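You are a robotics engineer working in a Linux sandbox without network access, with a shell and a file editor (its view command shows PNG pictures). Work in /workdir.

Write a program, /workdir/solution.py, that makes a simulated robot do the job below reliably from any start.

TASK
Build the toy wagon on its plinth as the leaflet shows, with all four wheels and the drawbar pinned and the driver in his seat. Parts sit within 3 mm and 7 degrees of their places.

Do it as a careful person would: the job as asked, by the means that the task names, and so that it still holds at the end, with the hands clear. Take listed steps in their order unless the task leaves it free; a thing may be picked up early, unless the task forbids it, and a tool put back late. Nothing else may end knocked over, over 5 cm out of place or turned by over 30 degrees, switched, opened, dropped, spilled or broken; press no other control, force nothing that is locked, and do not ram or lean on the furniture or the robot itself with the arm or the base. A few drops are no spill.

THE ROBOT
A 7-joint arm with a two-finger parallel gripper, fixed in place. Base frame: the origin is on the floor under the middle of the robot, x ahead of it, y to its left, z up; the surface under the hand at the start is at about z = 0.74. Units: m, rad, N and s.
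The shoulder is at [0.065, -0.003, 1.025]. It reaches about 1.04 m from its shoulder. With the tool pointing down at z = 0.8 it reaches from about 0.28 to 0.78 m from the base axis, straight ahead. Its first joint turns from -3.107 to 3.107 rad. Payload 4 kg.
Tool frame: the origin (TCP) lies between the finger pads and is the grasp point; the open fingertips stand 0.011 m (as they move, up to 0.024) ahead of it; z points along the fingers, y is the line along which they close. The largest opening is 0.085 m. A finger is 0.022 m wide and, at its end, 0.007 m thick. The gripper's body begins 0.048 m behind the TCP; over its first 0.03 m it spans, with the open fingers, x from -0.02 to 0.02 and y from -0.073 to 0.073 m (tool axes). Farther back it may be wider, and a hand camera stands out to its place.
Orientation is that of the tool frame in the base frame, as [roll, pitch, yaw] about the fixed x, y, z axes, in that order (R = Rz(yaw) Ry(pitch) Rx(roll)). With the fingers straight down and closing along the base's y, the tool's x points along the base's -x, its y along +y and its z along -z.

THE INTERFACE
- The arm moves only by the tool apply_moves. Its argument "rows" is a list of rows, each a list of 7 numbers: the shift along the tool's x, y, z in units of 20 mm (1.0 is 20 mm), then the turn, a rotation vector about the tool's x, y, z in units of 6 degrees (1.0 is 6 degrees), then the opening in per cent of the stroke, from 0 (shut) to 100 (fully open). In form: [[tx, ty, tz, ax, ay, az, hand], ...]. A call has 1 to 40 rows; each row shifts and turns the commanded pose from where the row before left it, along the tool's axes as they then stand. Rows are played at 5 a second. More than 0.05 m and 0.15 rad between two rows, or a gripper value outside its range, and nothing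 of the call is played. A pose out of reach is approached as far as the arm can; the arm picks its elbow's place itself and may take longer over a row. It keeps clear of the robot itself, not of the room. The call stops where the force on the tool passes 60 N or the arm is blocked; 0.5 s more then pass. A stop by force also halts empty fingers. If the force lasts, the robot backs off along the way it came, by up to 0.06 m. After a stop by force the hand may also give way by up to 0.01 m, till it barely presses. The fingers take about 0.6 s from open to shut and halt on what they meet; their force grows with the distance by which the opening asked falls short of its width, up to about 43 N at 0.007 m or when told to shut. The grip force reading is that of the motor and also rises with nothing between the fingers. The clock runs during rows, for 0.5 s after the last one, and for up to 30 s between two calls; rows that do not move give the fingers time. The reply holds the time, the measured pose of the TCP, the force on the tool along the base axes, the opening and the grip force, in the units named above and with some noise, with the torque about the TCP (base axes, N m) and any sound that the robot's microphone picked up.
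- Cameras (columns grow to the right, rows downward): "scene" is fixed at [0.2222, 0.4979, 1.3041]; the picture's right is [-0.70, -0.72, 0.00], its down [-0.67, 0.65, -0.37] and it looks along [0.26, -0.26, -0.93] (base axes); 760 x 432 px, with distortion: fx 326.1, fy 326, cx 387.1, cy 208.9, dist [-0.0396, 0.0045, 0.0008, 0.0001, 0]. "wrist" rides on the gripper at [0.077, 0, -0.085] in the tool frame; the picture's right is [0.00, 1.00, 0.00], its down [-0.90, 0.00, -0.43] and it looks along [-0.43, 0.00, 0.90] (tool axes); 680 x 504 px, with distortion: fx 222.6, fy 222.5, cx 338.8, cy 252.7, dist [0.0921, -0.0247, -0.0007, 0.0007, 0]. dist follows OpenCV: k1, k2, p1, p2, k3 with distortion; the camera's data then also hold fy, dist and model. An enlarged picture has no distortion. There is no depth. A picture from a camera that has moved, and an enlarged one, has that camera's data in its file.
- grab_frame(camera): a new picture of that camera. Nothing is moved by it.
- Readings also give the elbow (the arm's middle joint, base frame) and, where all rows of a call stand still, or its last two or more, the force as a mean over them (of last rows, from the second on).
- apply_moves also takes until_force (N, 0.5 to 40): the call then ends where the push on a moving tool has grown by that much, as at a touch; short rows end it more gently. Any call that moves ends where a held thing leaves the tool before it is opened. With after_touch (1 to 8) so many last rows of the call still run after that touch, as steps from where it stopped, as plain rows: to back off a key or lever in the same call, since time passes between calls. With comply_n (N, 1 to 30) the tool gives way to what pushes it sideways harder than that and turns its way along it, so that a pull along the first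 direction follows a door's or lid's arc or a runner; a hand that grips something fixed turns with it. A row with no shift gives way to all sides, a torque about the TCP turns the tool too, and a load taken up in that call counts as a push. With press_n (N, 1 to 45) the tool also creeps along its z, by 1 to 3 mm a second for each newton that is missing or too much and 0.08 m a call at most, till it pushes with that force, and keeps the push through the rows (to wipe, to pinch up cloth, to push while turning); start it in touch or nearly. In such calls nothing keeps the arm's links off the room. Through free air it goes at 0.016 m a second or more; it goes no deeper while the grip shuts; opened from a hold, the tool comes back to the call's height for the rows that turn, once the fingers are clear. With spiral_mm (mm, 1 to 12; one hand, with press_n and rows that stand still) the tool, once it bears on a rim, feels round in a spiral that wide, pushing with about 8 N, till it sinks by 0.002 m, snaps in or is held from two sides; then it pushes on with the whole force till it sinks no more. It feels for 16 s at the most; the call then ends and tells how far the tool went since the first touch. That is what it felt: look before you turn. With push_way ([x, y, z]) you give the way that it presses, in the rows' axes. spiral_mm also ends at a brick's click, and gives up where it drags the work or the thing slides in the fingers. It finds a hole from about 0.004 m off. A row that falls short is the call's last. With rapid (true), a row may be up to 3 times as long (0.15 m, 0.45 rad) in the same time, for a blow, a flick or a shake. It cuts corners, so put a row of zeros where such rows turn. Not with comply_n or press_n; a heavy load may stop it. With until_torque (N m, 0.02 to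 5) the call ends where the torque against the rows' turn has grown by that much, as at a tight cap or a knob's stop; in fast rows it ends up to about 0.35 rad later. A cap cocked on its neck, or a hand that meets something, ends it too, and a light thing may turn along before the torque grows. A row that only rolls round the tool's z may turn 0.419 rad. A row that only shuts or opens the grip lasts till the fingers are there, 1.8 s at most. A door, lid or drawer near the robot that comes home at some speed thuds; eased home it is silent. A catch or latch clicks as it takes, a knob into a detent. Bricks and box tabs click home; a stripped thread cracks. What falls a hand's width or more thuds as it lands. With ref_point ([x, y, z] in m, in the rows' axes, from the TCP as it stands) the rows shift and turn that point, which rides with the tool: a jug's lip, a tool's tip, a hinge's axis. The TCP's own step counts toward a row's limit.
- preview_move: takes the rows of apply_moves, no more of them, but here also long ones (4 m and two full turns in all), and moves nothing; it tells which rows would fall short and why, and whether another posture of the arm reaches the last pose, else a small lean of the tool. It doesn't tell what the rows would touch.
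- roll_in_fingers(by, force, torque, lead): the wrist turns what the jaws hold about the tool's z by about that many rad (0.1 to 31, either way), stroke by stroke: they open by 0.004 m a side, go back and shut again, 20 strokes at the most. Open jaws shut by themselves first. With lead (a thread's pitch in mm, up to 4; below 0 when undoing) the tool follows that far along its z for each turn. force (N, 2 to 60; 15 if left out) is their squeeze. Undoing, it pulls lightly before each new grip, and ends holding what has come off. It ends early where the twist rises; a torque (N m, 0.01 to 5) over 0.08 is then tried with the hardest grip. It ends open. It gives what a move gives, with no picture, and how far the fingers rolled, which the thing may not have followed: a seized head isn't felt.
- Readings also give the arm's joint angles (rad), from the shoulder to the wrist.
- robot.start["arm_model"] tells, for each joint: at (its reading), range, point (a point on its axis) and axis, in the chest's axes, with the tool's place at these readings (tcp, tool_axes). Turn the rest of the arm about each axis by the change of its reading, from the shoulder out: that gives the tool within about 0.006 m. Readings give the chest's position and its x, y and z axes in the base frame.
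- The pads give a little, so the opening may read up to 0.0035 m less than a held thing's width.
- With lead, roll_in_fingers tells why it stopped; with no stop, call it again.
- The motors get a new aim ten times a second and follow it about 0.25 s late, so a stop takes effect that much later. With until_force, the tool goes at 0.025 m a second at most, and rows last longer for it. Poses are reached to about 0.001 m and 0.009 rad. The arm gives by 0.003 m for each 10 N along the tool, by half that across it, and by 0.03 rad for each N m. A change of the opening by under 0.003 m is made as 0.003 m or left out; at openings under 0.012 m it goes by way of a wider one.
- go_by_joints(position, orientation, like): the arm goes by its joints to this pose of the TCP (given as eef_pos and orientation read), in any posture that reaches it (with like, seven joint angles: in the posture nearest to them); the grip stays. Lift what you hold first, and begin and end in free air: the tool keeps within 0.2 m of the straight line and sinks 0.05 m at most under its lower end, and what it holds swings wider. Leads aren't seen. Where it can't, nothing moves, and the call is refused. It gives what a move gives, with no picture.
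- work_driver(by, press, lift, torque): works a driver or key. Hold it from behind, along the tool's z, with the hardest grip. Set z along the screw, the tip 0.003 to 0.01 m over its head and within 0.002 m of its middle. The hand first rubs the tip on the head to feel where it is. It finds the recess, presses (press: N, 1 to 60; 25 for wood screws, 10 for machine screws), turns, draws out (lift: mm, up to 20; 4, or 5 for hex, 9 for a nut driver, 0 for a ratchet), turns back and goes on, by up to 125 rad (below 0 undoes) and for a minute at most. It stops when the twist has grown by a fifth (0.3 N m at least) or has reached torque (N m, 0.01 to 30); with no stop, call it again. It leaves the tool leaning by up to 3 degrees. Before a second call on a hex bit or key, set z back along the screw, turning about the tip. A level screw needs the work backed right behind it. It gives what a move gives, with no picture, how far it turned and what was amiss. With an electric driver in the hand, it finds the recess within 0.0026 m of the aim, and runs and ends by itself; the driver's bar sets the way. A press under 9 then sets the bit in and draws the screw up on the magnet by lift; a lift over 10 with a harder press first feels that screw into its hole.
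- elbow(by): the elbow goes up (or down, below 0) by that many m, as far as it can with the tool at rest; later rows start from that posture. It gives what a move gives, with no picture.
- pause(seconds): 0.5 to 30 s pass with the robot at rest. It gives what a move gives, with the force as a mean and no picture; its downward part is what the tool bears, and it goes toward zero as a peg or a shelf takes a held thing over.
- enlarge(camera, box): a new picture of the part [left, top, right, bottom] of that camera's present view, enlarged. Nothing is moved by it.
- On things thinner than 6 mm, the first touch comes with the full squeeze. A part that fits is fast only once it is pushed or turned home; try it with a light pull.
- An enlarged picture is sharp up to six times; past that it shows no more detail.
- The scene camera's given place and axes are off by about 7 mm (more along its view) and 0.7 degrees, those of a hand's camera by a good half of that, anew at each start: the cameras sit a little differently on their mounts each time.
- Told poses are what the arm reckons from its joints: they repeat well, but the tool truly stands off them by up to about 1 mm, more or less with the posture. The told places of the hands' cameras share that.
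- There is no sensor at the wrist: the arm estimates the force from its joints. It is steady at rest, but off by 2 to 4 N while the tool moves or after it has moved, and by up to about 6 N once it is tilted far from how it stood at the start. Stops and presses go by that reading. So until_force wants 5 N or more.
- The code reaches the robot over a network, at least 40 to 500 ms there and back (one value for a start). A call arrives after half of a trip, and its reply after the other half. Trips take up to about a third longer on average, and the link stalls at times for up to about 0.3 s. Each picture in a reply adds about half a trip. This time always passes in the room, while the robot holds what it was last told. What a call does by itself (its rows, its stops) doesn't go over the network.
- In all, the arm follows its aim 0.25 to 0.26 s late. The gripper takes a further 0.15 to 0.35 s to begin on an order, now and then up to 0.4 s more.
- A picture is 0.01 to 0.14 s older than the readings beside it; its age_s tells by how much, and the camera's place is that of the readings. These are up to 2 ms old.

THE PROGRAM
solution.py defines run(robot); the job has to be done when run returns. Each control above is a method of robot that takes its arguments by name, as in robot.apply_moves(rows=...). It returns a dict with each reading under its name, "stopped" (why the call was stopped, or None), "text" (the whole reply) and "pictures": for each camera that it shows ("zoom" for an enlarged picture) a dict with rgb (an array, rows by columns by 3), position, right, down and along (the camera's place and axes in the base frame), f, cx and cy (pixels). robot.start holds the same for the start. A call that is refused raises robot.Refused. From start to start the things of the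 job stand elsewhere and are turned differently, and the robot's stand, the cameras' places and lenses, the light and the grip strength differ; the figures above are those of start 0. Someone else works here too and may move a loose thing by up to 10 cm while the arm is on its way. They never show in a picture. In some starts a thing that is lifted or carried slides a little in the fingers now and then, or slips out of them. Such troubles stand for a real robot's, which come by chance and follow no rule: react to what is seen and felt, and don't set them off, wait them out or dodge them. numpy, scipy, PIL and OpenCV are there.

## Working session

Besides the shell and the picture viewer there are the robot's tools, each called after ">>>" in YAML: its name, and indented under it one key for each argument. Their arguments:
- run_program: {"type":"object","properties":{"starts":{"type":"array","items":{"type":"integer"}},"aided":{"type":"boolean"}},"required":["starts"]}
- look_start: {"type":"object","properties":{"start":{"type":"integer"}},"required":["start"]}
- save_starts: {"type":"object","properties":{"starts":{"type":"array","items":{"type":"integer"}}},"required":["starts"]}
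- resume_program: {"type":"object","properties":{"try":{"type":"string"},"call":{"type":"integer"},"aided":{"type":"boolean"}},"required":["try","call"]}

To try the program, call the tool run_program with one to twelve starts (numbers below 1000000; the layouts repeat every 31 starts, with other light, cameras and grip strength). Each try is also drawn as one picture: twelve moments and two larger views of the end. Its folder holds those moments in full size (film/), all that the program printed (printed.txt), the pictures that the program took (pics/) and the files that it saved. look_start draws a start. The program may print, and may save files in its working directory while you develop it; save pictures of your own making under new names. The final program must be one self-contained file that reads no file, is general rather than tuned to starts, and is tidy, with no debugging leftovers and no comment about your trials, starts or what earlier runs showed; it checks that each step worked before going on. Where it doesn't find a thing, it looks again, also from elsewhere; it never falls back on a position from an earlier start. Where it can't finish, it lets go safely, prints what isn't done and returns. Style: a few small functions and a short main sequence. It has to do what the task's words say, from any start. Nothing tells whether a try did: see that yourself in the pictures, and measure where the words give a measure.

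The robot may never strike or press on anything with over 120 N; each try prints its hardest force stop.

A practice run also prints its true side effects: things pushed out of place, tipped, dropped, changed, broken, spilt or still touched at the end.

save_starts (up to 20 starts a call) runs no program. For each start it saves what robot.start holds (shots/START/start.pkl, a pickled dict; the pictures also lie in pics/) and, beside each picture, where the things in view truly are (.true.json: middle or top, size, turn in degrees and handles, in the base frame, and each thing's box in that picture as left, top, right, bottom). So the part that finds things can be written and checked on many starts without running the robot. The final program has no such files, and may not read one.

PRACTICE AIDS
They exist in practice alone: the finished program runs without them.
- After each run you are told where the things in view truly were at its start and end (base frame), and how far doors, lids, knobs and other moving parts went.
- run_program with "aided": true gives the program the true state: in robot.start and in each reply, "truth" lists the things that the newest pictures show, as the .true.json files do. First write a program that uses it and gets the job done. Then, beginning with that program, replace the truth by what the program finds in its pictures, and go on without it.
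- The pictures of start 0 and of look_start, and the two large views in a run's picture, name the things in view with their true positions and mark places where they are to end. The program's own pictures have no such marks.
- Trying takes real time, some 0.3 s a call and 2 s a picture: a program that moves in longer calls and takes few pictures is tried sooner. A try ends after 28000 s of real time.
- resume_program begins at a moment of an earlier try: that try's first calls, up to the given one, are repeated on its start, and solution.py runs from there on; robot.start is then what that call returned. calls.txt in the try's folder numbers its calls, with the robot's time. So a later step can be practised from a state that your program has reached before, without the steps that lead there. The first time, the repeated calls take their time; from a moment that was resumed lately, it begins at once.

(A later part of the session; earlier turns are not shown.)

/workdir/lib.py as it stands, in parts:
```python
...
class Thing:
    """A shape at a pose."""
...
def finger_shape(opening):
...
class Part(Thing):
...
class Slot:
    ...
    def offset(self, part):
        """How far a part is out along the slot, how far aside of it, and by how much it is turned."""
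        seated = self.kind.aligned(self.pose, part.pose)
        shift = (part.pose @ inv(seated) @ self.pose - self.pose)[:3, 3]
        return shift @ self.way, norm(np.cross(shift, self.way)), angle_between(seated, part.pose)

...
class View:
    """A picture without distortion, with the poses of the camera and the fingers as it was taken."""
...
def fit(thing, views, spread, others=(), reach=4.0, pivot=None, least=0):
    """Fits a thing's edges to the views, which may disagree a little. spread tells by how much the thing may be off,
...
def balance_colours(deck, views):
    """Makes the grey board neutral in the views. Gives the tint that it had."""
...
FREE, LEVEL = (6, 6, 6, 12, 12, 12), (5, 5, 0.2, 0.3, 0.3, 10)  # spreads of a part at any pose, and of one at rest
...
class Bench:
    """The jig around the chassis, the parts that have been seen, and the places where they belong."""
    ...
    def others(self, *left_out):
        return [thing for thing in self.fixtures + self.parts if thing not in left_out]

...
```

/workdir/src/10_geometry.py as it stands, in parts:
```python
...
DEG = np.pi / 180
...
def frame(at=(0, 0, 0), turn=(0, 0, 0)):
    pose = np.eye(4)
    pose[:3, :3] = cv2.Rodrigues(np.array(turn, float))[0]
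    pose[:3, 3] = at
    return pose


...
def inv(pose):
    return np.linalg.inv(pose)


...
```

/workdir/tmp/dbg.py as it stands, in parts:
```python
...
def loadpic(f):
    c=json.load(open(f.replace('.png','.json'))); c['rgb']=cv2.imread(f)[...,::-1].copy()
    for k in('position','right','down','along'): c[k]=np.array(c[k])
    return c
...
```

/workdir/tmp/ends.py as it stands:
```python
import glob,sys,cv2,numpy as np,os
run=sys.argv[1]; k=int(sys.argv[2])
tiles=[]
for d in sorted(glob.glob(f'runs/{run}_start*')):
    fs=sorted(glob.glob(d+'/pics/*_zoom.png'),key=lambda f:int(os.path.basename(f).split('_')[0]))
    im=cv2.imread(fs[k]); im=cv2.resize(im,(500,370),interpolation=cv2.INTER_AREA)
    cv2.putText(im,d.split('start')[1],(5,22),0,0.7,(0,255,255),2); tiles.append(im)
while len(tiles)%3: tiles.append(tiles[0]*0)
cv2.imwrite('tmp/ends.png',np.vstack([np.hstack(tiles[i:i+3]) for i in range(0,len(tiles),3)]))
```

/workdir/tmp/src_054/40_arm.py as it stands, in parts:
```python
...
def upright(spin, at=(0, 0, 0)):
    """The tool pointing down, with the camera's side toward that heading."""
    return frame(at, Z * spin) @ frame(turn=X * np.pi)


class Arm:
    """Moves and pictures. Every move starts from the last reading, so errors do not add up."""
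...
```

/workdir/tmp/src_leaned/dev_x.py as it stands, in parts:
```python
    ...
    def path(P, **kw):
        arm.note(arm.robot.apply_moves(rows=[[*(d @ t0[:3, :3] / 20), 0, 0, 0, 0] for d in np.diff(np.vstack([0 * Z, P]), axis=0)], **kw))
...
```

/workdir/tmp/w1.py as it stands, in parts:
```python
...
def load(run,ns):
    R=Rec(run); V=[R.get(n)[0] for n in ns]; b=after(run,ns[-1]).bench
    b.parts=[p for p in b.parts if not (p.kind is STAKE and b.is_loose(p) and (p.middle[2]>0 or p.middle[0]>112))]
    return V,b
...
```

View /workdir/tmp/ends.png

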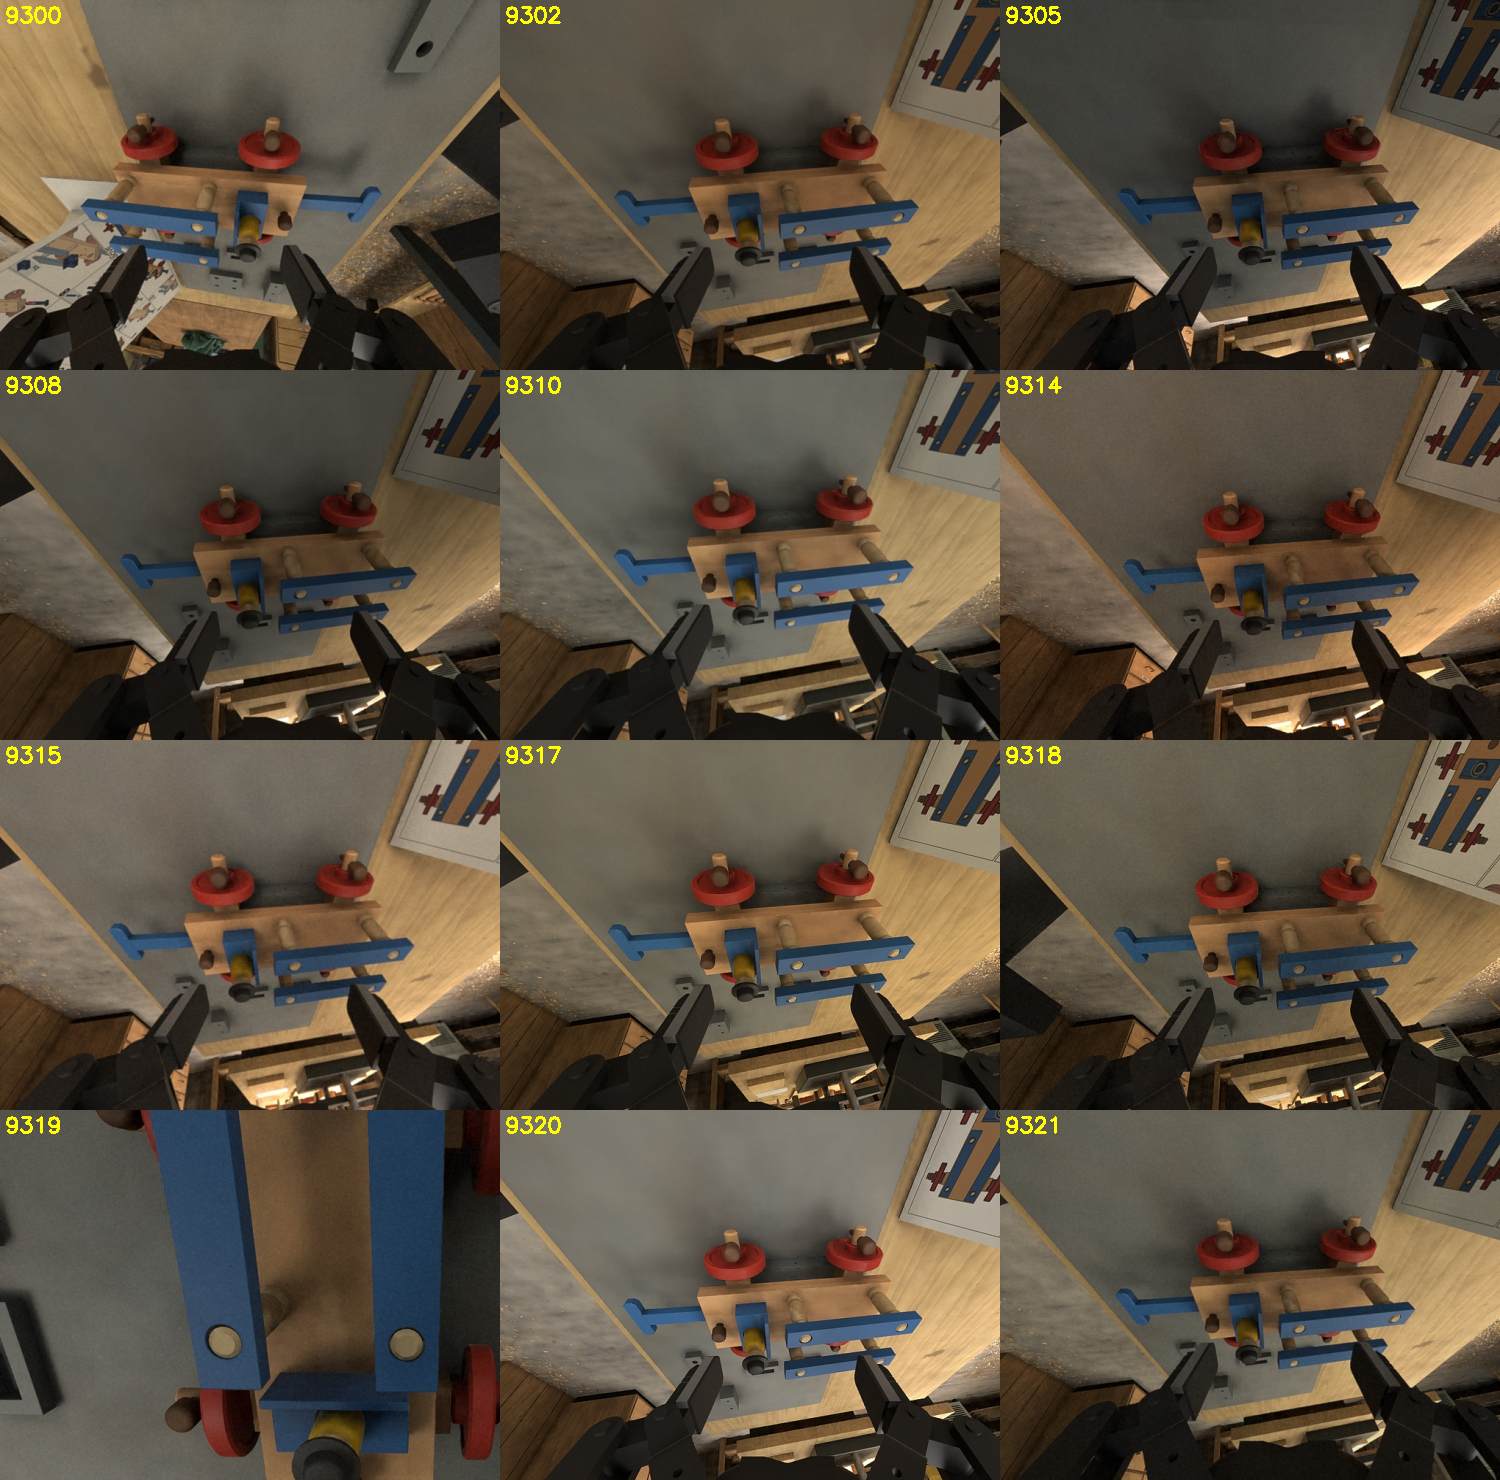

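```bash
cd /workdir && cat src/30_vision.py | sed -n 1,175p; cat src/45_wagon.py
```

```text
# ---------------------------------------------------------------- seeing

# For each colour, the ranges of its warmth, log(r / b), and its redness, log(r b / g g), once the jig is made neutral.
HUES = np.array([(-0.2, 0.2, -0.2, 0.2), (0.22, 0.95, -0.35, 0.15), (0.24, 1.0, -0.03, 0.27), (0.5, 9, 0.4, 9),
                 (-9, -0.36, -0.5, 0.5), (0.8, 9, -9, -0.4)])


def likeness(rgb, colour):
    """From 0 to 1, how much the pixels look like the colour."""
    logs, hues = np.log(rgb + 5), HUES[colour]
    warmth, redness = logs @ np.float32([1, 0, -1]), logs @ np.float32([1, -2, 1])
    inside = np.minimum(np.minimum(warmth - hues[..., 0], hues[..., 1] - warmth),
                        np.minimum(redness - hues[..., 2], hues[..., 3] - redness))
    return np.clip(0.5 + inside / 0.14, 0, 1)


class View:
    """A picture without distortion, with the poses of the camera and the fingers as it was taken."""

    def __init__(self, picture, camera, fingers, white):
        self.rgb = (picture["rgb"] / white).astype(np.float32)
        self.f, self.centre = picture["f"], np.array([picture["cx"], picture["cy"]])
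        self.size = np.array(self.rgb.shape[1::-1])
        self.camera, self.fingers = camera, fingers
        self.blurs = {}

    @property
    def eye(self):
        return self.camera[:3, 3]

    def pixels(self, points):
        local = moved(inv(self.camera), points)
        return self.centre + self.f * local[..., :2] / np.maximum(local[..., 2:], 1)

    def ray(self, pixel):
        return unit(self.camera[:3, :3] @ np.r_[(pixel - self.centre) / self.f, 1])

    def at_height(self, pixel, height):
        ray = self.ray(pixel)
        return self.eye + ray * (height - self.eye[2]) / min(ray[2], -0.01)

    def grain(self, point):
        """How long a pixel is at the point."""
        return max((point - self.eye) @ self.camera[:3, 2], 1) / self.f

    def blurred(self, blur):
        if blur not in self.blurs:
            self.blurs[blur] = cv2.GaussianBlur(self.rgb, (0, 0), blur)
        return self.blurs[blur]

    def colours(self, pixels, blur=0.7):
        return cv2.remap(self.blurred(blur), pixels.astype(np.float32), None, cv2.INTER_LINEAR,
                         borderMode=cv2.BORDER_REPLICATE)

    def shows(self, points, things=()):
        """Which of the points are in the picture, with neither the fingers nor the things before them."""
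        pixels = self.pixels(points)
        seen = np.all((pixels > 3) & (pixels < self.size - 4), axis=1)
        for thing in (self.fingers, *things):
            outline = self.pixels(thing.corners)
            near = seen & np.all((pixels > outline.min(axis=0) - 15) & (pixels < outline.max(axis=0) + 15), axis=1)
            if near.any():
                ahead = points[near] + 2.5 * unit(self.eye - points[near])
                seen[near] = ~thing.hides(ahead, self.eye, 0.6)
        return seen

    def draw(self, mask, thing, colours=None, origin=0, scale=1.0):
        """Paints a thing into a mask: 1 where it shows one of the colours (any, if none is given), else 0."""
        pieces = [(moved(inv(self.camera) @ thing.pose, corners), own) for corners, own in thing.shape.hulls]
        for local, own in sorted(pieces, key=lambda piece: -norm(piece[0].mean(axis=0))):
            ahead, behind = local[local[:, 2] > 5][:, None], local[local[:, 2] <= 5]
            cuts = ahead + (behind - ahead) * (ahead[..., 2:] - 5) / (ahead[..., 2:] - behind[:, 2:])
            local = np.hstack([ahead, cuts]).reshape(-1, 3)
            if len(local):
                pixels = (self.centre + self.f * local[:, :2] / local[:, 2:] - origin) * scale
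                outline = cv2.convexHull(np.round(pixels * 8).astype(np.int32))
                cv2.fillConvexPoly(mask, outline, int(colours is None or own in colours), shift=3)
        return mask


def visible_edges(thing, view, others):
    """The edge samples that the view should show: points, outward normals across the line of sight, colours, sorts."""
    edges = thing.shape.edges
    sight = unit(moved(inv(thing.pose), view.eye) - edges[:, :3])
    one, other = dot(sight, edges[:, 6:9]), dot(sight, edges[:, 9:12])
    sorts = np.where((one * other < 0) & (edges[:, 13] != RIM), OUTLINE, edges[:, 13])
    keep = np.choose(sorts.astype(int), [one * other < 0, np.minimum(one, other) > 0.15, one > 0.2])
    away = np.where(((one > other) | (sorts == RIM))[:, None], edges[:, 9:12], edges[:, 6:9])[keep]
    edges, sorts, out = edges[keep], sorts[keep], unit(np.cross(edges[keep, 3:6], sight[keep]))
    out = (out * np.sign(dot(out, away))[:, None]) @ thing.pose[:3, :3].T
    points = moved(thing.pose, edges[:, :3])
    off = moved(thing.pose, edges[:, :3] + 0.3 * unit(edges[:, 6:9] + edges[:, 9:12]))
    keep = view.shows(points, others) & ~thing.hides(off + 0.2 * out * (sorts == OUTLINE)[:, None], view.eye, 0)
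    return points[keep], out[keep], edges[keep, 12].astype(int), sorts[keep]


def match_edges(thing, view, others, reach):
    """Looks for each visible edge sample within reach. Gives points, normals, how far along its normal each edge
    was found, whether it was found, and how long a pixel is there."""
    points, out, colours, sorts = visible_edges(thing, view, others)
    if not len(points):
        return points, out, np.zeros(0), np.zeros(0, bool), np.ones(0)
    pixels = view.pixels(points)
    across = unit((out @ view.camera[:3, :3])[:, :2])
    grain = 0.1 / dot(view.pixels(points + 0.1 * out) - pixels, across)
    stride = max(1, int(round(reach / np.median(grain) / 12)))
    span = int(np.clip(reach / np.median(grain) / stride, 3, 18))
    steps = np.arange(-span - 3, span + 4) * stride
    track = pixels[:, None] + steps[:, None] * across[:, None]
    beside = (across @ [[0, 1], [-1, 0]])[:, None] * 1.5
    rgb = sum(view.colours(track + k * beside, 0.7 * min(stride, 3)) for k in (-1, 0, 1)) / 3
    like = likeness(rgb, colours[:, None])
    slope = norm(rgb[:, 2:] - rgb[:, :-2])
    strength = slope / (norm(rgb[:, 1:-1]) + 40)
    before, here, after = slope[:, 1:-3], slope[:, 2:-2], slope[:, 3:-1]
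    merit = np.sqrt(strength[:, 2:-2]) * ((here >= before) & (here > after) & (strength[:, 2:-2] > 0.025))
    merit *= norm(rgb[:, 6:] - rgb[:, :-6]) > 0.05 * (norm(rgb[:, 3:-3]) + 40)
    merit *= like[:, :-6] * (1 - 0.6 * like[:, 6:] * (sorts == OUTLINE)[:, None])
    merit *= (sorts != RIM)[:, None] | (norm(rgb[:, 5:-1]) < norm(rgb[:, 1:-5]))
    merit *= np.exp(-0.7 * np.linspace(-1, 1, 2 * span + 1) ** 2)
    best = np.arange(len(points)), merit.argmax(axis=1)
    fine = (after[best] - before[best]) / np.maximum(4 * here[best] - 2 * before[best] - 2 * after[best], 1e-6)
    return points, out, (steps[3:-3][best[1]] + stride * np.clip(fine, -1, 1)) * grain, merit[best] > 0.03, grain


def levers(pivot, points, normals):
    """How far the points go along their normals for a shift and turn of the pivot's frame."""
    normals = normals @ pivot[:3, :3]
    return np.hstack([normals, np.cross(moved(inv(pivot), points), normals)])


def robust_step(rows, gaps, noise, state, spread, reach):
    """The change of state that closes most of the gaps, where the state is expected within spread of 0."""
    step, share = np.zeros(len(state)), min(1.0, 60 / max(len(gaps), 1))
    for scale in (reach, reach / 2, reach / 4, reach / 6):
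        scale = np.maximum(scale, 1.5 * noise)
        weights = share / np.maximum(noise, scale / 3) ** 2 / (1 + ((gaps - rows @ step) / scale) ** 2) ** 2
        step = np.linalg.solve(rows.T * weights @ rows + np.diag(spread ** -2.0),
                               rows.T @ (weights * gaps) - state / spread ** 2)
    return step


def reaches(first):
    return [first] + [first * 0.6 ** k for k in range(12) if first * 0.6 ** k > 0.6] + [0.6, 0.5]


def edge_count(thing, views, others):
    return sum(len(visible_edges(thing, view, others)[0]) for view in views)


def fit(thing, views, spread, others=(), reach=4.0, pivot=None, least=0):
    """Fits a thing's edges to the views, which may disagree a little. spread tells by how much the thing may be off,
    in mm and degrees along the pivot's axes. Gives the pose and the share of the edge samples, counted as so many
    at least, that lie where they should."""
    pivot = frame(thing.middle) if pivot is None else pivot
    spread = np.r_[spread[:3], np.radians(spread[3:]), [0.6 if len(views) > 1 else 0.001] * 3 * len(views)]
    state, pose = 0 * spread, thing.pose
    if not views:
        return pose, 0.0
    for reach in reaches(reach):
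        matches = [match_edges(Thing(thing.shape, shifted(pose, slack)), view, others, reach)
                   for view, slack in zip(views, state[6:].reshape(-1, 3))]
        points, out, gaps, found, grain = (np.concatenate(column) for column in zip(*matches))
        if found.sum() < 12:
            return thing.pose, 0.0
        rows = np.hstack([levers(pivot @ frame(state[:3]), points, out), block_diag(*(match[1] for match in matches))])
        step = robust_step(rows[found], gaps[found], 0.06 + 0.4 * grain[found], state, spread, reach)
        state += step
        pose = pivot @ frame(state[:3], state[3:6]) @ inv(pivot) @ thing.pose
    return pose, np.sum(found & (np.abs(gaps - rows @ step) < 0.3 + 0.8 * grain)) / max(len(found), least)


def plan_view(view, picture, pose, size):
    """A view's picture laid out on the xy plane of a pose, from its origin on, at one pixel a millimetre."""
    y, x = np.indices((size, size))
# ---------------------------------------------------------------- finding the wagon

def search_deck(arm):
    """Looks from where the hand is, then from all around, until the deck shows."""
    height, arm.asked = BENCH_HEIGHT - BENCH, STROKE
    if arm.tool[2, 3] < height + 150:
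        arm.move(shifted(arm.tool, Z * (height + 200 - arm.tool[2, 3])))
    for bearing in (None, heading(arm.tool[:3, 3]), *(np.array([40, 0, -40, -80, 80]) * DEG)):
        if bearing is not None:
            at = (430 * np.cos(bearing), 430 * np.sin(bearing), height + 280)
            arm.follow(arm.swing(arm.tool, upright(bearing, at) @ frame(turn=Y * 20 * DEG)))
        deck = spot_deck(arm.look(), height)
        if deck is not None:
            return deck
    raise Setback("the wagon's chassis is nowhere to be seen")


def view_deck(arm, deck, spin, height):
    """A view of the whole chassis, from that height and with the camera's side toward that heading."""
    pose = deck @ upright(spin, (-30, 0, height))
    if not np.isfinite(arm.strain(pose)):
        pose = deck @ frame((-30, 0, height), Y * -12 * DEG) @ upright(spin)
    arm.follow(arm.swing(arm.tool, pose) + [pose] * 2)
    return arm.look(Thing(CHASSIS, deck).corners, margin=15)


def feel_deck(arm, deck, spin):
    """The height at which the fingertips touch the deck."""
    arm.asked = 30.0
    arm.move(deck @ upright(spin, (-30, 0, fingertip(30) + 26)))
    if arm.move(shifted(arm.tool, -52 * Z), 0.8, until_force=6):
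        raise Setback("the deck cannot be felt")
    height, arm.asked = arm.tool[2, 3] - fingertip(arm.opening), STROKE
    arm.move(shifted(arm.tool, 30 * Z))
    return height


def balance_colours(deck, views):
    """Makes the grey board neutral in the views. Gives the tint that it had."""
    chassis = Thing(CHASSIS, deck)
    board = moved(deck, [(x, y, BOARD) for x in range(-200, 100, 10) for y in range(-150, 150, 10)])
    samples = [view.colours(view.pixels(board[view.shows(board, [chassis])])[None]) for view in views]
    tint = np.median(np.hstack(samples)[0], axis=0)
    white = (tint / tint.mean()).astype(np.float32)
    for view in views:
        view.rgb, view.blurs = view.rgb / white, {}
    return white


def measure_wagon(arm):
    """Feels the deck's height, then fits the chassis and the camera's mounting to views from three sides."""
    deck = search_deck(arm)
    arm.raise_elbow()
    if arm.is_wound():
        arm.unwind()
    first = np.copysign(np.pi / 2, arm.joints[6])
    views = [view_deck(arm, deck, first, 190)]
    deck = spot_deck(views[0], deck[2, 3])
    if deck is None:
        raise Setback("the deck does not show from nearby")
    deck[2, 3] = feel_deck(arm, deck, first)
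    views += [view_deck(arm, deck, spin, 55) for spin in (first, 0, -first)]
    white, chassis = balance_colours(deck, views), Thing(CHASSIS, deck)
    error, score = fit_mount(chassis, views)
    if score < 0.7:
        raise Setback("the chassis does not fit the pictures")
    arm.white, arm.mount_error = white, error
    arm.rebase(frame(chassis.pose[:3, 3], Z * heading(chassis.pose[:3, 0])))
```

```bash
cd /workdir && sed -n '/^class Slot/,$p' src/25_kit.py; sed -n '/^class Bench/,/def track/p' src/50_bench.py; grep -n "def view_of" -A22 src/40_arm.py
```

```text
class Slot:
    """Where a part sits in a host. out is the shift that just frees it; it may be let go by drop short of its seat.
    Into a tight slot, a part has to be twisted."""

    def __init__(self, kind, host, local, out, drop=0.0, is_tight=False):
        self.kind, self.host, self.local, self.drop, self.is_tight = kind, host, local, drop, is_tight
        self.way, self.depth = unit(out), norm(out)

    @property
    def pose(self):
        return self.host.pose @ self.local

    def offset(self, part):
        """How far a part is out along the slot, how far aside of it, and by how much it is turned."""
        seated = self.kind.aligned(self.pose, part.pose)
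        shift = (part.pose @ inv(seated) @ self.pose - self.pose)[:3, 3]
        return shift @ self.way, norm(np.cross(shift, self.way)), angle_between(seated, part.pose)

    def holds(self, part):
        kind = self.kind
        if part.kind is not kind or norm((part.pose @ kind.flips - self.pose)[:, :3, 3]).min() > self.depth + 4:
            return False
        out, aside, turn = self.offset(part)
        return -5 < out < self.depth and aside < 4 and turn < (28 if kind is STAKE else 15) * DEG
class Bench:
    """The jig around the chassis, the parts that have been seen, and the places where they belong."""

    def __init__(self):
        self.chassis = chassis = Thing(CHASSIS, frame())
        self.leaflet = Thing(Shape(100).box((-3, 30), (62, 500), (0, 330)), frame((135, 0, BENCH), Y * 25 * DEG))
        self.floors = [Thing(Shape(100).box(xs, ys, (-thickness, 0)), frame(Z * top)) for xs, ys, top, thickness in (
            ((-96, 96), (-36, 36), 0, 1), (BOARD_X, BOARD_Y, BOARD, 60), ((-250, 400), (-585, 585), BENCH, 200))]
        self.fixtures = [chassis, self.leaflet, Thing(block_shape(73, 43, 23), frame(Z * -40))]
        self.parts, self.holders = [], []
        for x, y in product((-50, 40), (-195, 195)):
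            self.holders += [Slot(WHEEL, self.add_block((x, y, -51), 31.8, 15.9), frame(Z * 19, X * np.pi / 2), Z * 11)]
        for kind, top, half, holes, radius, depth, drop in (
                (STAKE, (-17.5, 322.5, -48), (39, 39), list(product((-22.5, 22.5), repeat=2)), 5.6, 12, 3),
                (PIN, (-130, 305, -34), (13.9, 55.9), [(0, -40), (0, 0), (0, 40)], 3, 26, 8),
                (PIN, (-130, -285, -34), (13.9, 35.9), [(0, -20), (0, 20)], 3, 26, 8)):
            block = self.add_block(top, *half, holes, radius)
            self.holders += [Slot(kind, block, frame((*hole, -depth)), Z * depth, drop) for hole in holes]
        block = self.add_block((-160, -150, -50), 11.9, 31.9, [(0, -18), (0, 18)], 4.5)
        self.holders += [Slot(SEAT, block, frame(), Z * 10, 3)]
        self.homes = {fixture: fixture.pose for fixture in self.fixtures}
        self.places = [
            *(Slot(WHEEL, chassis, frame((x, side * 60.5, AXLE), X * np.pi / 2), Y * side * 39.5)
              for x, side in AXLE_ENDS),
            *(Slot(PIN, chassis, frame((x, side * 77.5, AXLE - 20)), Z * 26, is_tight=True) for x, side in AXLE_ENDS),
            Slot(DRAWBAR, chassis, frame((*HITCH_HOLE, -21.6)), X * -26),
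            Slot(PIN, chassis, frame((*HITCH_HOLE, -26)), Z * 26, is_tight=True),
            *(Slot(STAKE, chassis, frame((*hole, -12)), Z * 12) for hole in STAKE_HOLES),
            *(Slot(RAIL, chassis, frame((37, y, 49.1)), Z * 12, 6) for y in (28, -28)),
            Slot(SEAT, chassis, frame((-52, 0, 0)), Z * 10),
            Slot(DRIVER, chassis, frame((-53, 0, 9)), Z * 9)]

    def add_block(self, top, half_x, half_y, holes=(), radius=0):
        self.fixtures.append(Thing(block_shape(half_x, half_y, top[2] - BOARD, holes, radius), frame(top)))
        return self.fixtures[-1]

    def others(self, *left_out):
        return [thing for thing in self.fixtures + self.parts if thing not in left_out]

    def slot_of(self, part):
        return next((slot for slot in self.places + self.holders if slot.holds(part)), None)

    def is_loose(self, thing):
        return thing in self.parts and not self.slot_of(thing)

    def part_in(self, slot):
        return next((part for part in self.parts if slot.holds(part)), None)

    def is_filled(self, slot):
        part = self.part_in(slot)
        return part is not None and np.all(np.array(slot.offset(part)) < (2.0, 2.2, 6 * DEG))

    def open_places(self):
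        return [slot for slot in self.places if not self.is_filled(slot)]

    def missing(self):
        return [kind for kind in KINDS if sum(part.kind is kind for part in self.parts) < kind.count]

    def evidence(self, view, colour):
        """1 where the view shows the colour and nothing known accounts for it, 0 where it can't tell, else -1."""
        rgb = view.blurred(1.0)
        like, (covered, owned) = likeness(rgb, colour), np.zeros((2, *rgb.shape[:2]), np.uint8)
        if colour == BROWN:
            around = cv2.morphologyEx(rgb[..., 1], cv2.MORPH_CLOSE, square(22 * view.f / (view.eye[2] - BOARD)))
            like = np.minimum(like, np.clip((1 - rgb[..., 1] / (around + 1)) / 0.22, 0, 1))
        if colour == WOOD:
            owned = view.draw(owned + 1, INNER_BOARD, ())
        alike = (WOOD, BROWN, RED, BLUE, YELLOW) if colour in (WOOD, BROWN) else (colour,)
        if WOOD in alike:
            view.draw(view.draw(owned, self.chassis), self.floors[0], None if colour == WOOD else ())
        for thing in (self.leaflet, view.fingers, *(part for part in self.parts if part.kind.colour in alike)):
            view.draw(owned, thing)
        for thing in self.others():
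            view.draw(covered, thing)
        return np.float32(np.maximum(2 * like - 1, covered - 1.0) * (cv2.dilate(owned, square(3 + view.f / 90)) == 0))

    def next_patch(self, view, evidence, tried):
        """The middle of the largest untried patch of evidence that may be a part, and the levels under it, or None."""
        _, _, stats, centres = cv2.connectedComponentsWithStats(
            cv2.morphologyEx(np.uint8(evidence > 0.2), cv2.MORPH_OPEN, square(2 + view.f / 300)))
        for area, pixel in sorted(zip(stats[1:, 4], centres[1:]), key=lambda patch: -patch[0])[:12]:
            points = np.array([view.at_height(pixel, floor.pose[2, 3] + 6) for floor in self.floors])
            levels = [floor.pose[2, 3] for floor, point in zip(self.floors, points) if floor.distance([point]) < 35]
            if self.floors[1].distance([points[1] - 36 * Z]) < -20:
                levels.remove(BENCH)
            if levels and 70 < area * view.grain(points[1]) ** 2 < 12000 and norm(pixel - tried).min() > 3:
                return pixel, levels
        return None

    def identify(self, colour, evidence, view, pixel, levels):
        """The part that explains a patch best in all views: one that rests on a floor, else one at any pose."""
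        guesses = [guess for kind, level in product(KINDS, levels) if kind.colour == colour
                   for guess in outline_guesses(kind, view, evidence[view], pixel, level)]
        guesses = sorted((guess for guess in guesses if self.misfit(guess[1]) < 9), key=lambda guess: -guess[0])
        parts = [self.rated(part, evidence) for merit, part in guesses[:10] if merit > 0.7 * guesses[0][0]]
        if all(part.score < 0.6 for part in parts) and (middle := crossing(evidence, view, pixel)) is not None:
            parts += [self.rated(part, evidence) for kind in self.missing() if kind.colour == colour
                      for part in tumbled_guesses(kind, evidence, middle)]
        return max(parts, key=lambda part: part.score, default=None)

    def rated(self, part, evidence):
        """The part, fitted and scored by its edges, its outline and how it rests on what is around it."""
        gloss = 0.3 * (part.kind is DRIVER)  # the share of a part that may mirror the jig
        part.score = self.measure(part, list(evidence)) * min(coverage(part, evidence) / (1 - gloss), 1)
        part.score /= 1 + (self.misfit(part) / 5) ** 4
        return part

    def bare(self, view, floor, cover):
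        """Where the view shows a floor, with nothing known before it and no edge of the chassis."""
        bare = view.draw(np.zeros(view.rgb.shape[:2], np.uint8), floor)
        for thing in (view.fingers, *cover, *self.others(self.chassis)):
            if thing.corners[:, 2].max() > floor.pose[2, 3] + 5:
                view.draw(bare, thing, ())
        points, _, _, sorts = visible_edges(self.chassis, view, ())
        for pixel in view.pixels(points[sorts != RIM]):
            cv2.circle(bare, np.int32(pixel + 0.5).tolist(), int(view.f / norm(view.eye)), 0, -1)
        return cv2.erode(bare, square(3 + view.f / 90)) > 0

    def stakes_on_wood(self, views):
        """The likeliest stake on the deck and that on the bench, where they do not stand out in colour."""
        for floor, cover in ((WIDE_DECK, []), (self.floors[2], [INNER_BOARD, self.chassis])):
            poses = [] if cover else list(upright_guesses(views, self.parts))
            for view in views:
                poses += edge_guesses(view, self.bare(view, floor, cover), floor.pose[2, 3])
            for _ in range(2):
                parts = [Part(STAKE, pose) for pose in poses]
                for part in parts:
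                    whole = self.measure(part, views)
                    _, ends = fit(Thing(STAKE_ENDS, part.pose), views, [0.1] * 6, self.others(), reach=1)
                    part.score = min(whole, ends) / (1 + (self.misfit(part) / 3) ** 4)
                parts.sort(key=lambda part: -part.score)
                poses = [part.pose @ frame(Z * along) for part in parts[:2] for along in range(-21, 22, 7)]
            if DEBUG and parts: print('   wood', parts[0].middle.round(1), parts[0].pose[:3, 2].round(2), round(parts[0].score, 2))
            yield from parts[:1]

    def misfit(self, part):
        """How far a part would float above, or sink into, what is around it."""
        return abs(clearance(part.shape.balls, part.pose, self.others(part) + self.floors)[0])

    def measure(self, part, views):
        """Fits a loose part to views from several places, level with what it lies on if that fits too."""
        others = self.others(part)
        part.pose, score = fit(part, views, FREE if len(views) > 1 else LEVEL, others, reach=5)
        rested = self.rested(part)
        if rested is not None:
            pose, level_score = fit(Thing(part.shape, rested), views, LEVEL, others, reach=2)
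            if level_score > 0.85 * score:
                part.pose, score = pose, max(score, level_score)
        return score

    def rested(self, part):
        """The part's pose set right onto a floor, or None if it doesn't seem to rest on one."""
        up, kind = part.pose[2, :3], part.kind
        turns = [frame(turn=Z * heading(up) * kind.is_round) @ flip for flip in kind.flips]
        nearest = max(np.vstack([kind.ups @ turn[:3, :3].T for turn in turns]), key=up.dot)
        pose = frame(part.middle, turn_between(part.pose[:3, :3] @ nearest, Z)) @ shifted(part.pose, -part.middle)
        foot = Thing(part.shape, pose).corners[:, 2].min()
        level = min((floor.pose[2, 3] for floor in self.floors), key=lambda top: abs(top - foot))
        return shifted(pose, Z * (level - foot)) if nearest @ up > np.cos(7 * DEG) and -5 < foot - level < 3 else None

    def refit(self, host, views, *held):
        """Fits the chassis or a holder as the views show it, and takes along what it holds."""
        home = self.homes[host]
        spread = (1.5, 1.5, 0.1 if host is self.chassis else 0.3, 0.05, 0.05, 0.4)
        pose, score = fit(Thing(host.shape, home), views, spread, [*self.others(host), *held], 3.5, home)
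        if DEBUG: print('   host', (pose - self.homes[host])[:3, 3].round(1), round(turn_of(pose)[2] / DEG, 2), round(score, 2))
        if score > SURE:
            for part in [self.part_in(slot) for slot in self.places + self.holders if slot.host is host]:
                if part is not None:
                    part.pose = pose @ inv(host.pose) @ part.pose
            host.pose = pose
        return score > SURE

    def examine(self, slot, views):
        """Notes whether the views show a part in the slot, and how deep it sits."""
        along, across = (3, 0.4) if self.refit(slot.host, views) and slot in self.places else (0.5, 1.5)
        self.parts = [part for part in self.parts if not slot.holds(part)]
        spread, fits = np.r_[np.where(slot.way, along, across), 2, 2, 2], []
        least = 0.85 * edge_count(Part(slot.kind, slot.pose), views, self.others())
        poses = [shifted(slot.pose, slot.way * out) for out in np.arange(0, slot.depth - 1, 5.5)]
        if slot.kind is STAKE and slot in self.places:
            poses += [slot.pose @ frame(Z * out, way * lean * DEG) for out, lean in COCKED for way in ring(10)]
        for pose in poses:
            part = Part(slot.kind, pose)
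            part.pose, part.score = fit(part, views, spread, self.others(), reach=3, least=least)
            fits.append(part)
            if part.score > 0.8 or (len(fits) > 5 and fits[0].score > SURE):
                break
        part = max(fits, key=lambda part: part.score + 0.05 * (part is fits[0]))
        if DEBUG: print('   examine', slot.kind.name, slot.pose[:3, 3].round(), np.round(np.array(slot.offset(part)) / (1, 1, DEG), 1), round(part.score, 2))
        if part.score > SURE and slot.holds(part):
            self.parts.append(part)

    def track(self, views):
158:    def view_of(self, picture):
159-        camera = inv(self.origin) @ camera_pose(picture)
160-        self.tool = camera @ inv(self.mount)
161-        fingers = Thing(finger_shape(round(self.opening)), self.tool)
162-        return View(picture, camera @ self.mount_error, fingers, self.white)
```

```bash
cd /workdir && grep -n "self.mount" src/40_arm.py | head -3; cat > tmp/endm.py <<'P'
import sys,os; sys.path.insert(0,'/workdir/tmp')
from dbg import *
st=pickle.load(open('/workdir/shots/0/start.pkl','rb'))
class R: start=st
mount=Arm(R).mount
for d in sorted(glob.glob(f'/workdir/runs/{sys.argv[1]}_start*')):
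    fs=sorted(glob.glob(d+'/pics/*_zoom.png'),key=lambda f:int(os.path.basename(f).split('_')[0]))
    pics=[loadpic(f) for f in fs[-14:]]
    pics=[p for p in pics if abs(p['along'][2]+0.687)<0.04 and abs(p['position'][2]-0.967)<0.008][-2:]
    b=Bench(); b.parts=[Part(s.kind,s.pose) for s in b.places]; views=[]
    for p in pics:
        best=None
        for side in (1,-1):
            tool=frame((-30,side*50,100),np.radians((-20*side,-10,0)))@upright(side*np.pi/2)
            v=View(p,tool@mount,Thing(finger_shape(85),tool),np.ones(3,np.float32)); balance_colours(frame(),[v])
            for reach in (8,4,2):
                pose,sc=fit(b.chassis,[v],(8,8,8,3,3,3),b.parts,reach); v.camera=inv(pose)@v.camera
            if best is None or sc>best[0]: best=(sc,v)
        views.append(best[1])
    out=d.split('start')[1]+' views %d'%len(views)
    for k in (-2,-1):
        s,part=b.places[k],b.parts[k]
        part.pose,sc=fit(part,views,FREE,b.others(part),4)
        o=s.offset(part); out+='  | %s: up %.1f aside %.1f turn %.1f (edges %.2f)'%(s.kind.name,o[0],o[1],o[2]/DEG,sc)
    print(out)
P
OMP_NUM_THREADS=1 python3 tmp/endm.py 054
```

```text
20:        self.mount, self.mount_error = inv(self.tool) @ camera_pose(self.lens), np.eye(4)
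149:            local = moved(inv(self.tool @ self.mount @ self.mount_error), points)
160:        self.tool = camera @ inv(self.mount)
9300 views 2  | seat: up 0.1 aside 0.3 turn 0.5 (edges 0.86)  | driver: up 0.2 aside 1.0 turn 0.3 (edges 0.89)
9302 views 2  | seat: up 0.2 aside 0.6 turn 0.7 (edges 0.87)  | driver: up 0.2 aside 1.3 turn 0.4 (edges 0.86)
9305 views 2  | seat: up -0.1 aside 0.2 turn 0.3 (edges 0.84)  | driver: up 0.1 aside 1.0 turn 0.3 (edges 0.87)
9308 views 2  | seat: up 0.2 aside 0.3 turn 1.1 (edges 0.82)  | driver: up 0.1 aside 0.4 turn 0.3 (edges 0.86)
9310 views 2  | seat: up 0.1 aside 0.4 turn 0.5 (edges 0.87)  | driver: up 0.3 aside 1.1 turn 0.3 (edges 0.84)
9314 views 2  | seat: up 0.0 aside 0.4 turn 0.2 (edges 0.88)  | driver: up 0.2 aside 0.9 turn 0.2 (edges 0.86)
9315 views 2  | seat: up 0.1 aside 0.4 turn 0.6 (edges 0.85)  | driver: up 0.1 aside 0.7 turn 0.3 (edges 0.86)
9317 views 2  | seat: up 0.2 aside 0.4 turn 0.2 (edges 0.89)  | driver: up 0.3 aside 0.6 turn 0.3 (edges 0.89)
9318 views 2  | seat: up 0.2 aside 0.5 turn 0.6 (edges 0.88)  | driver: up 0.3 aside 1.0 turn 0.1 (edges 0.89)
9319 views 2  | seat: up -0.0 aside 0.3 turn 0.4 (edges 0.85)  | driver: up 0.2 aside 0.7 turn 0.1 (edges 0.88)
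9320 views 2  | seat: up 0.1 aside 0.4 turn 0.0 (edges 0.86)  | driver: up 0.4 aside 1.0 turn 0.4 (edges 0.90)
9321 views 2  | seat: up -0.0 aside 0.2 turn 0.6 (edges 0.85)  | driver: up 0.2 aside 0.7 turn 0.4 (edges 0.85)
```

```bash
cd /workdir; md5sum solution.py
```

```text
6a41684985eb84e551026f336cad7a07  solution.py
```

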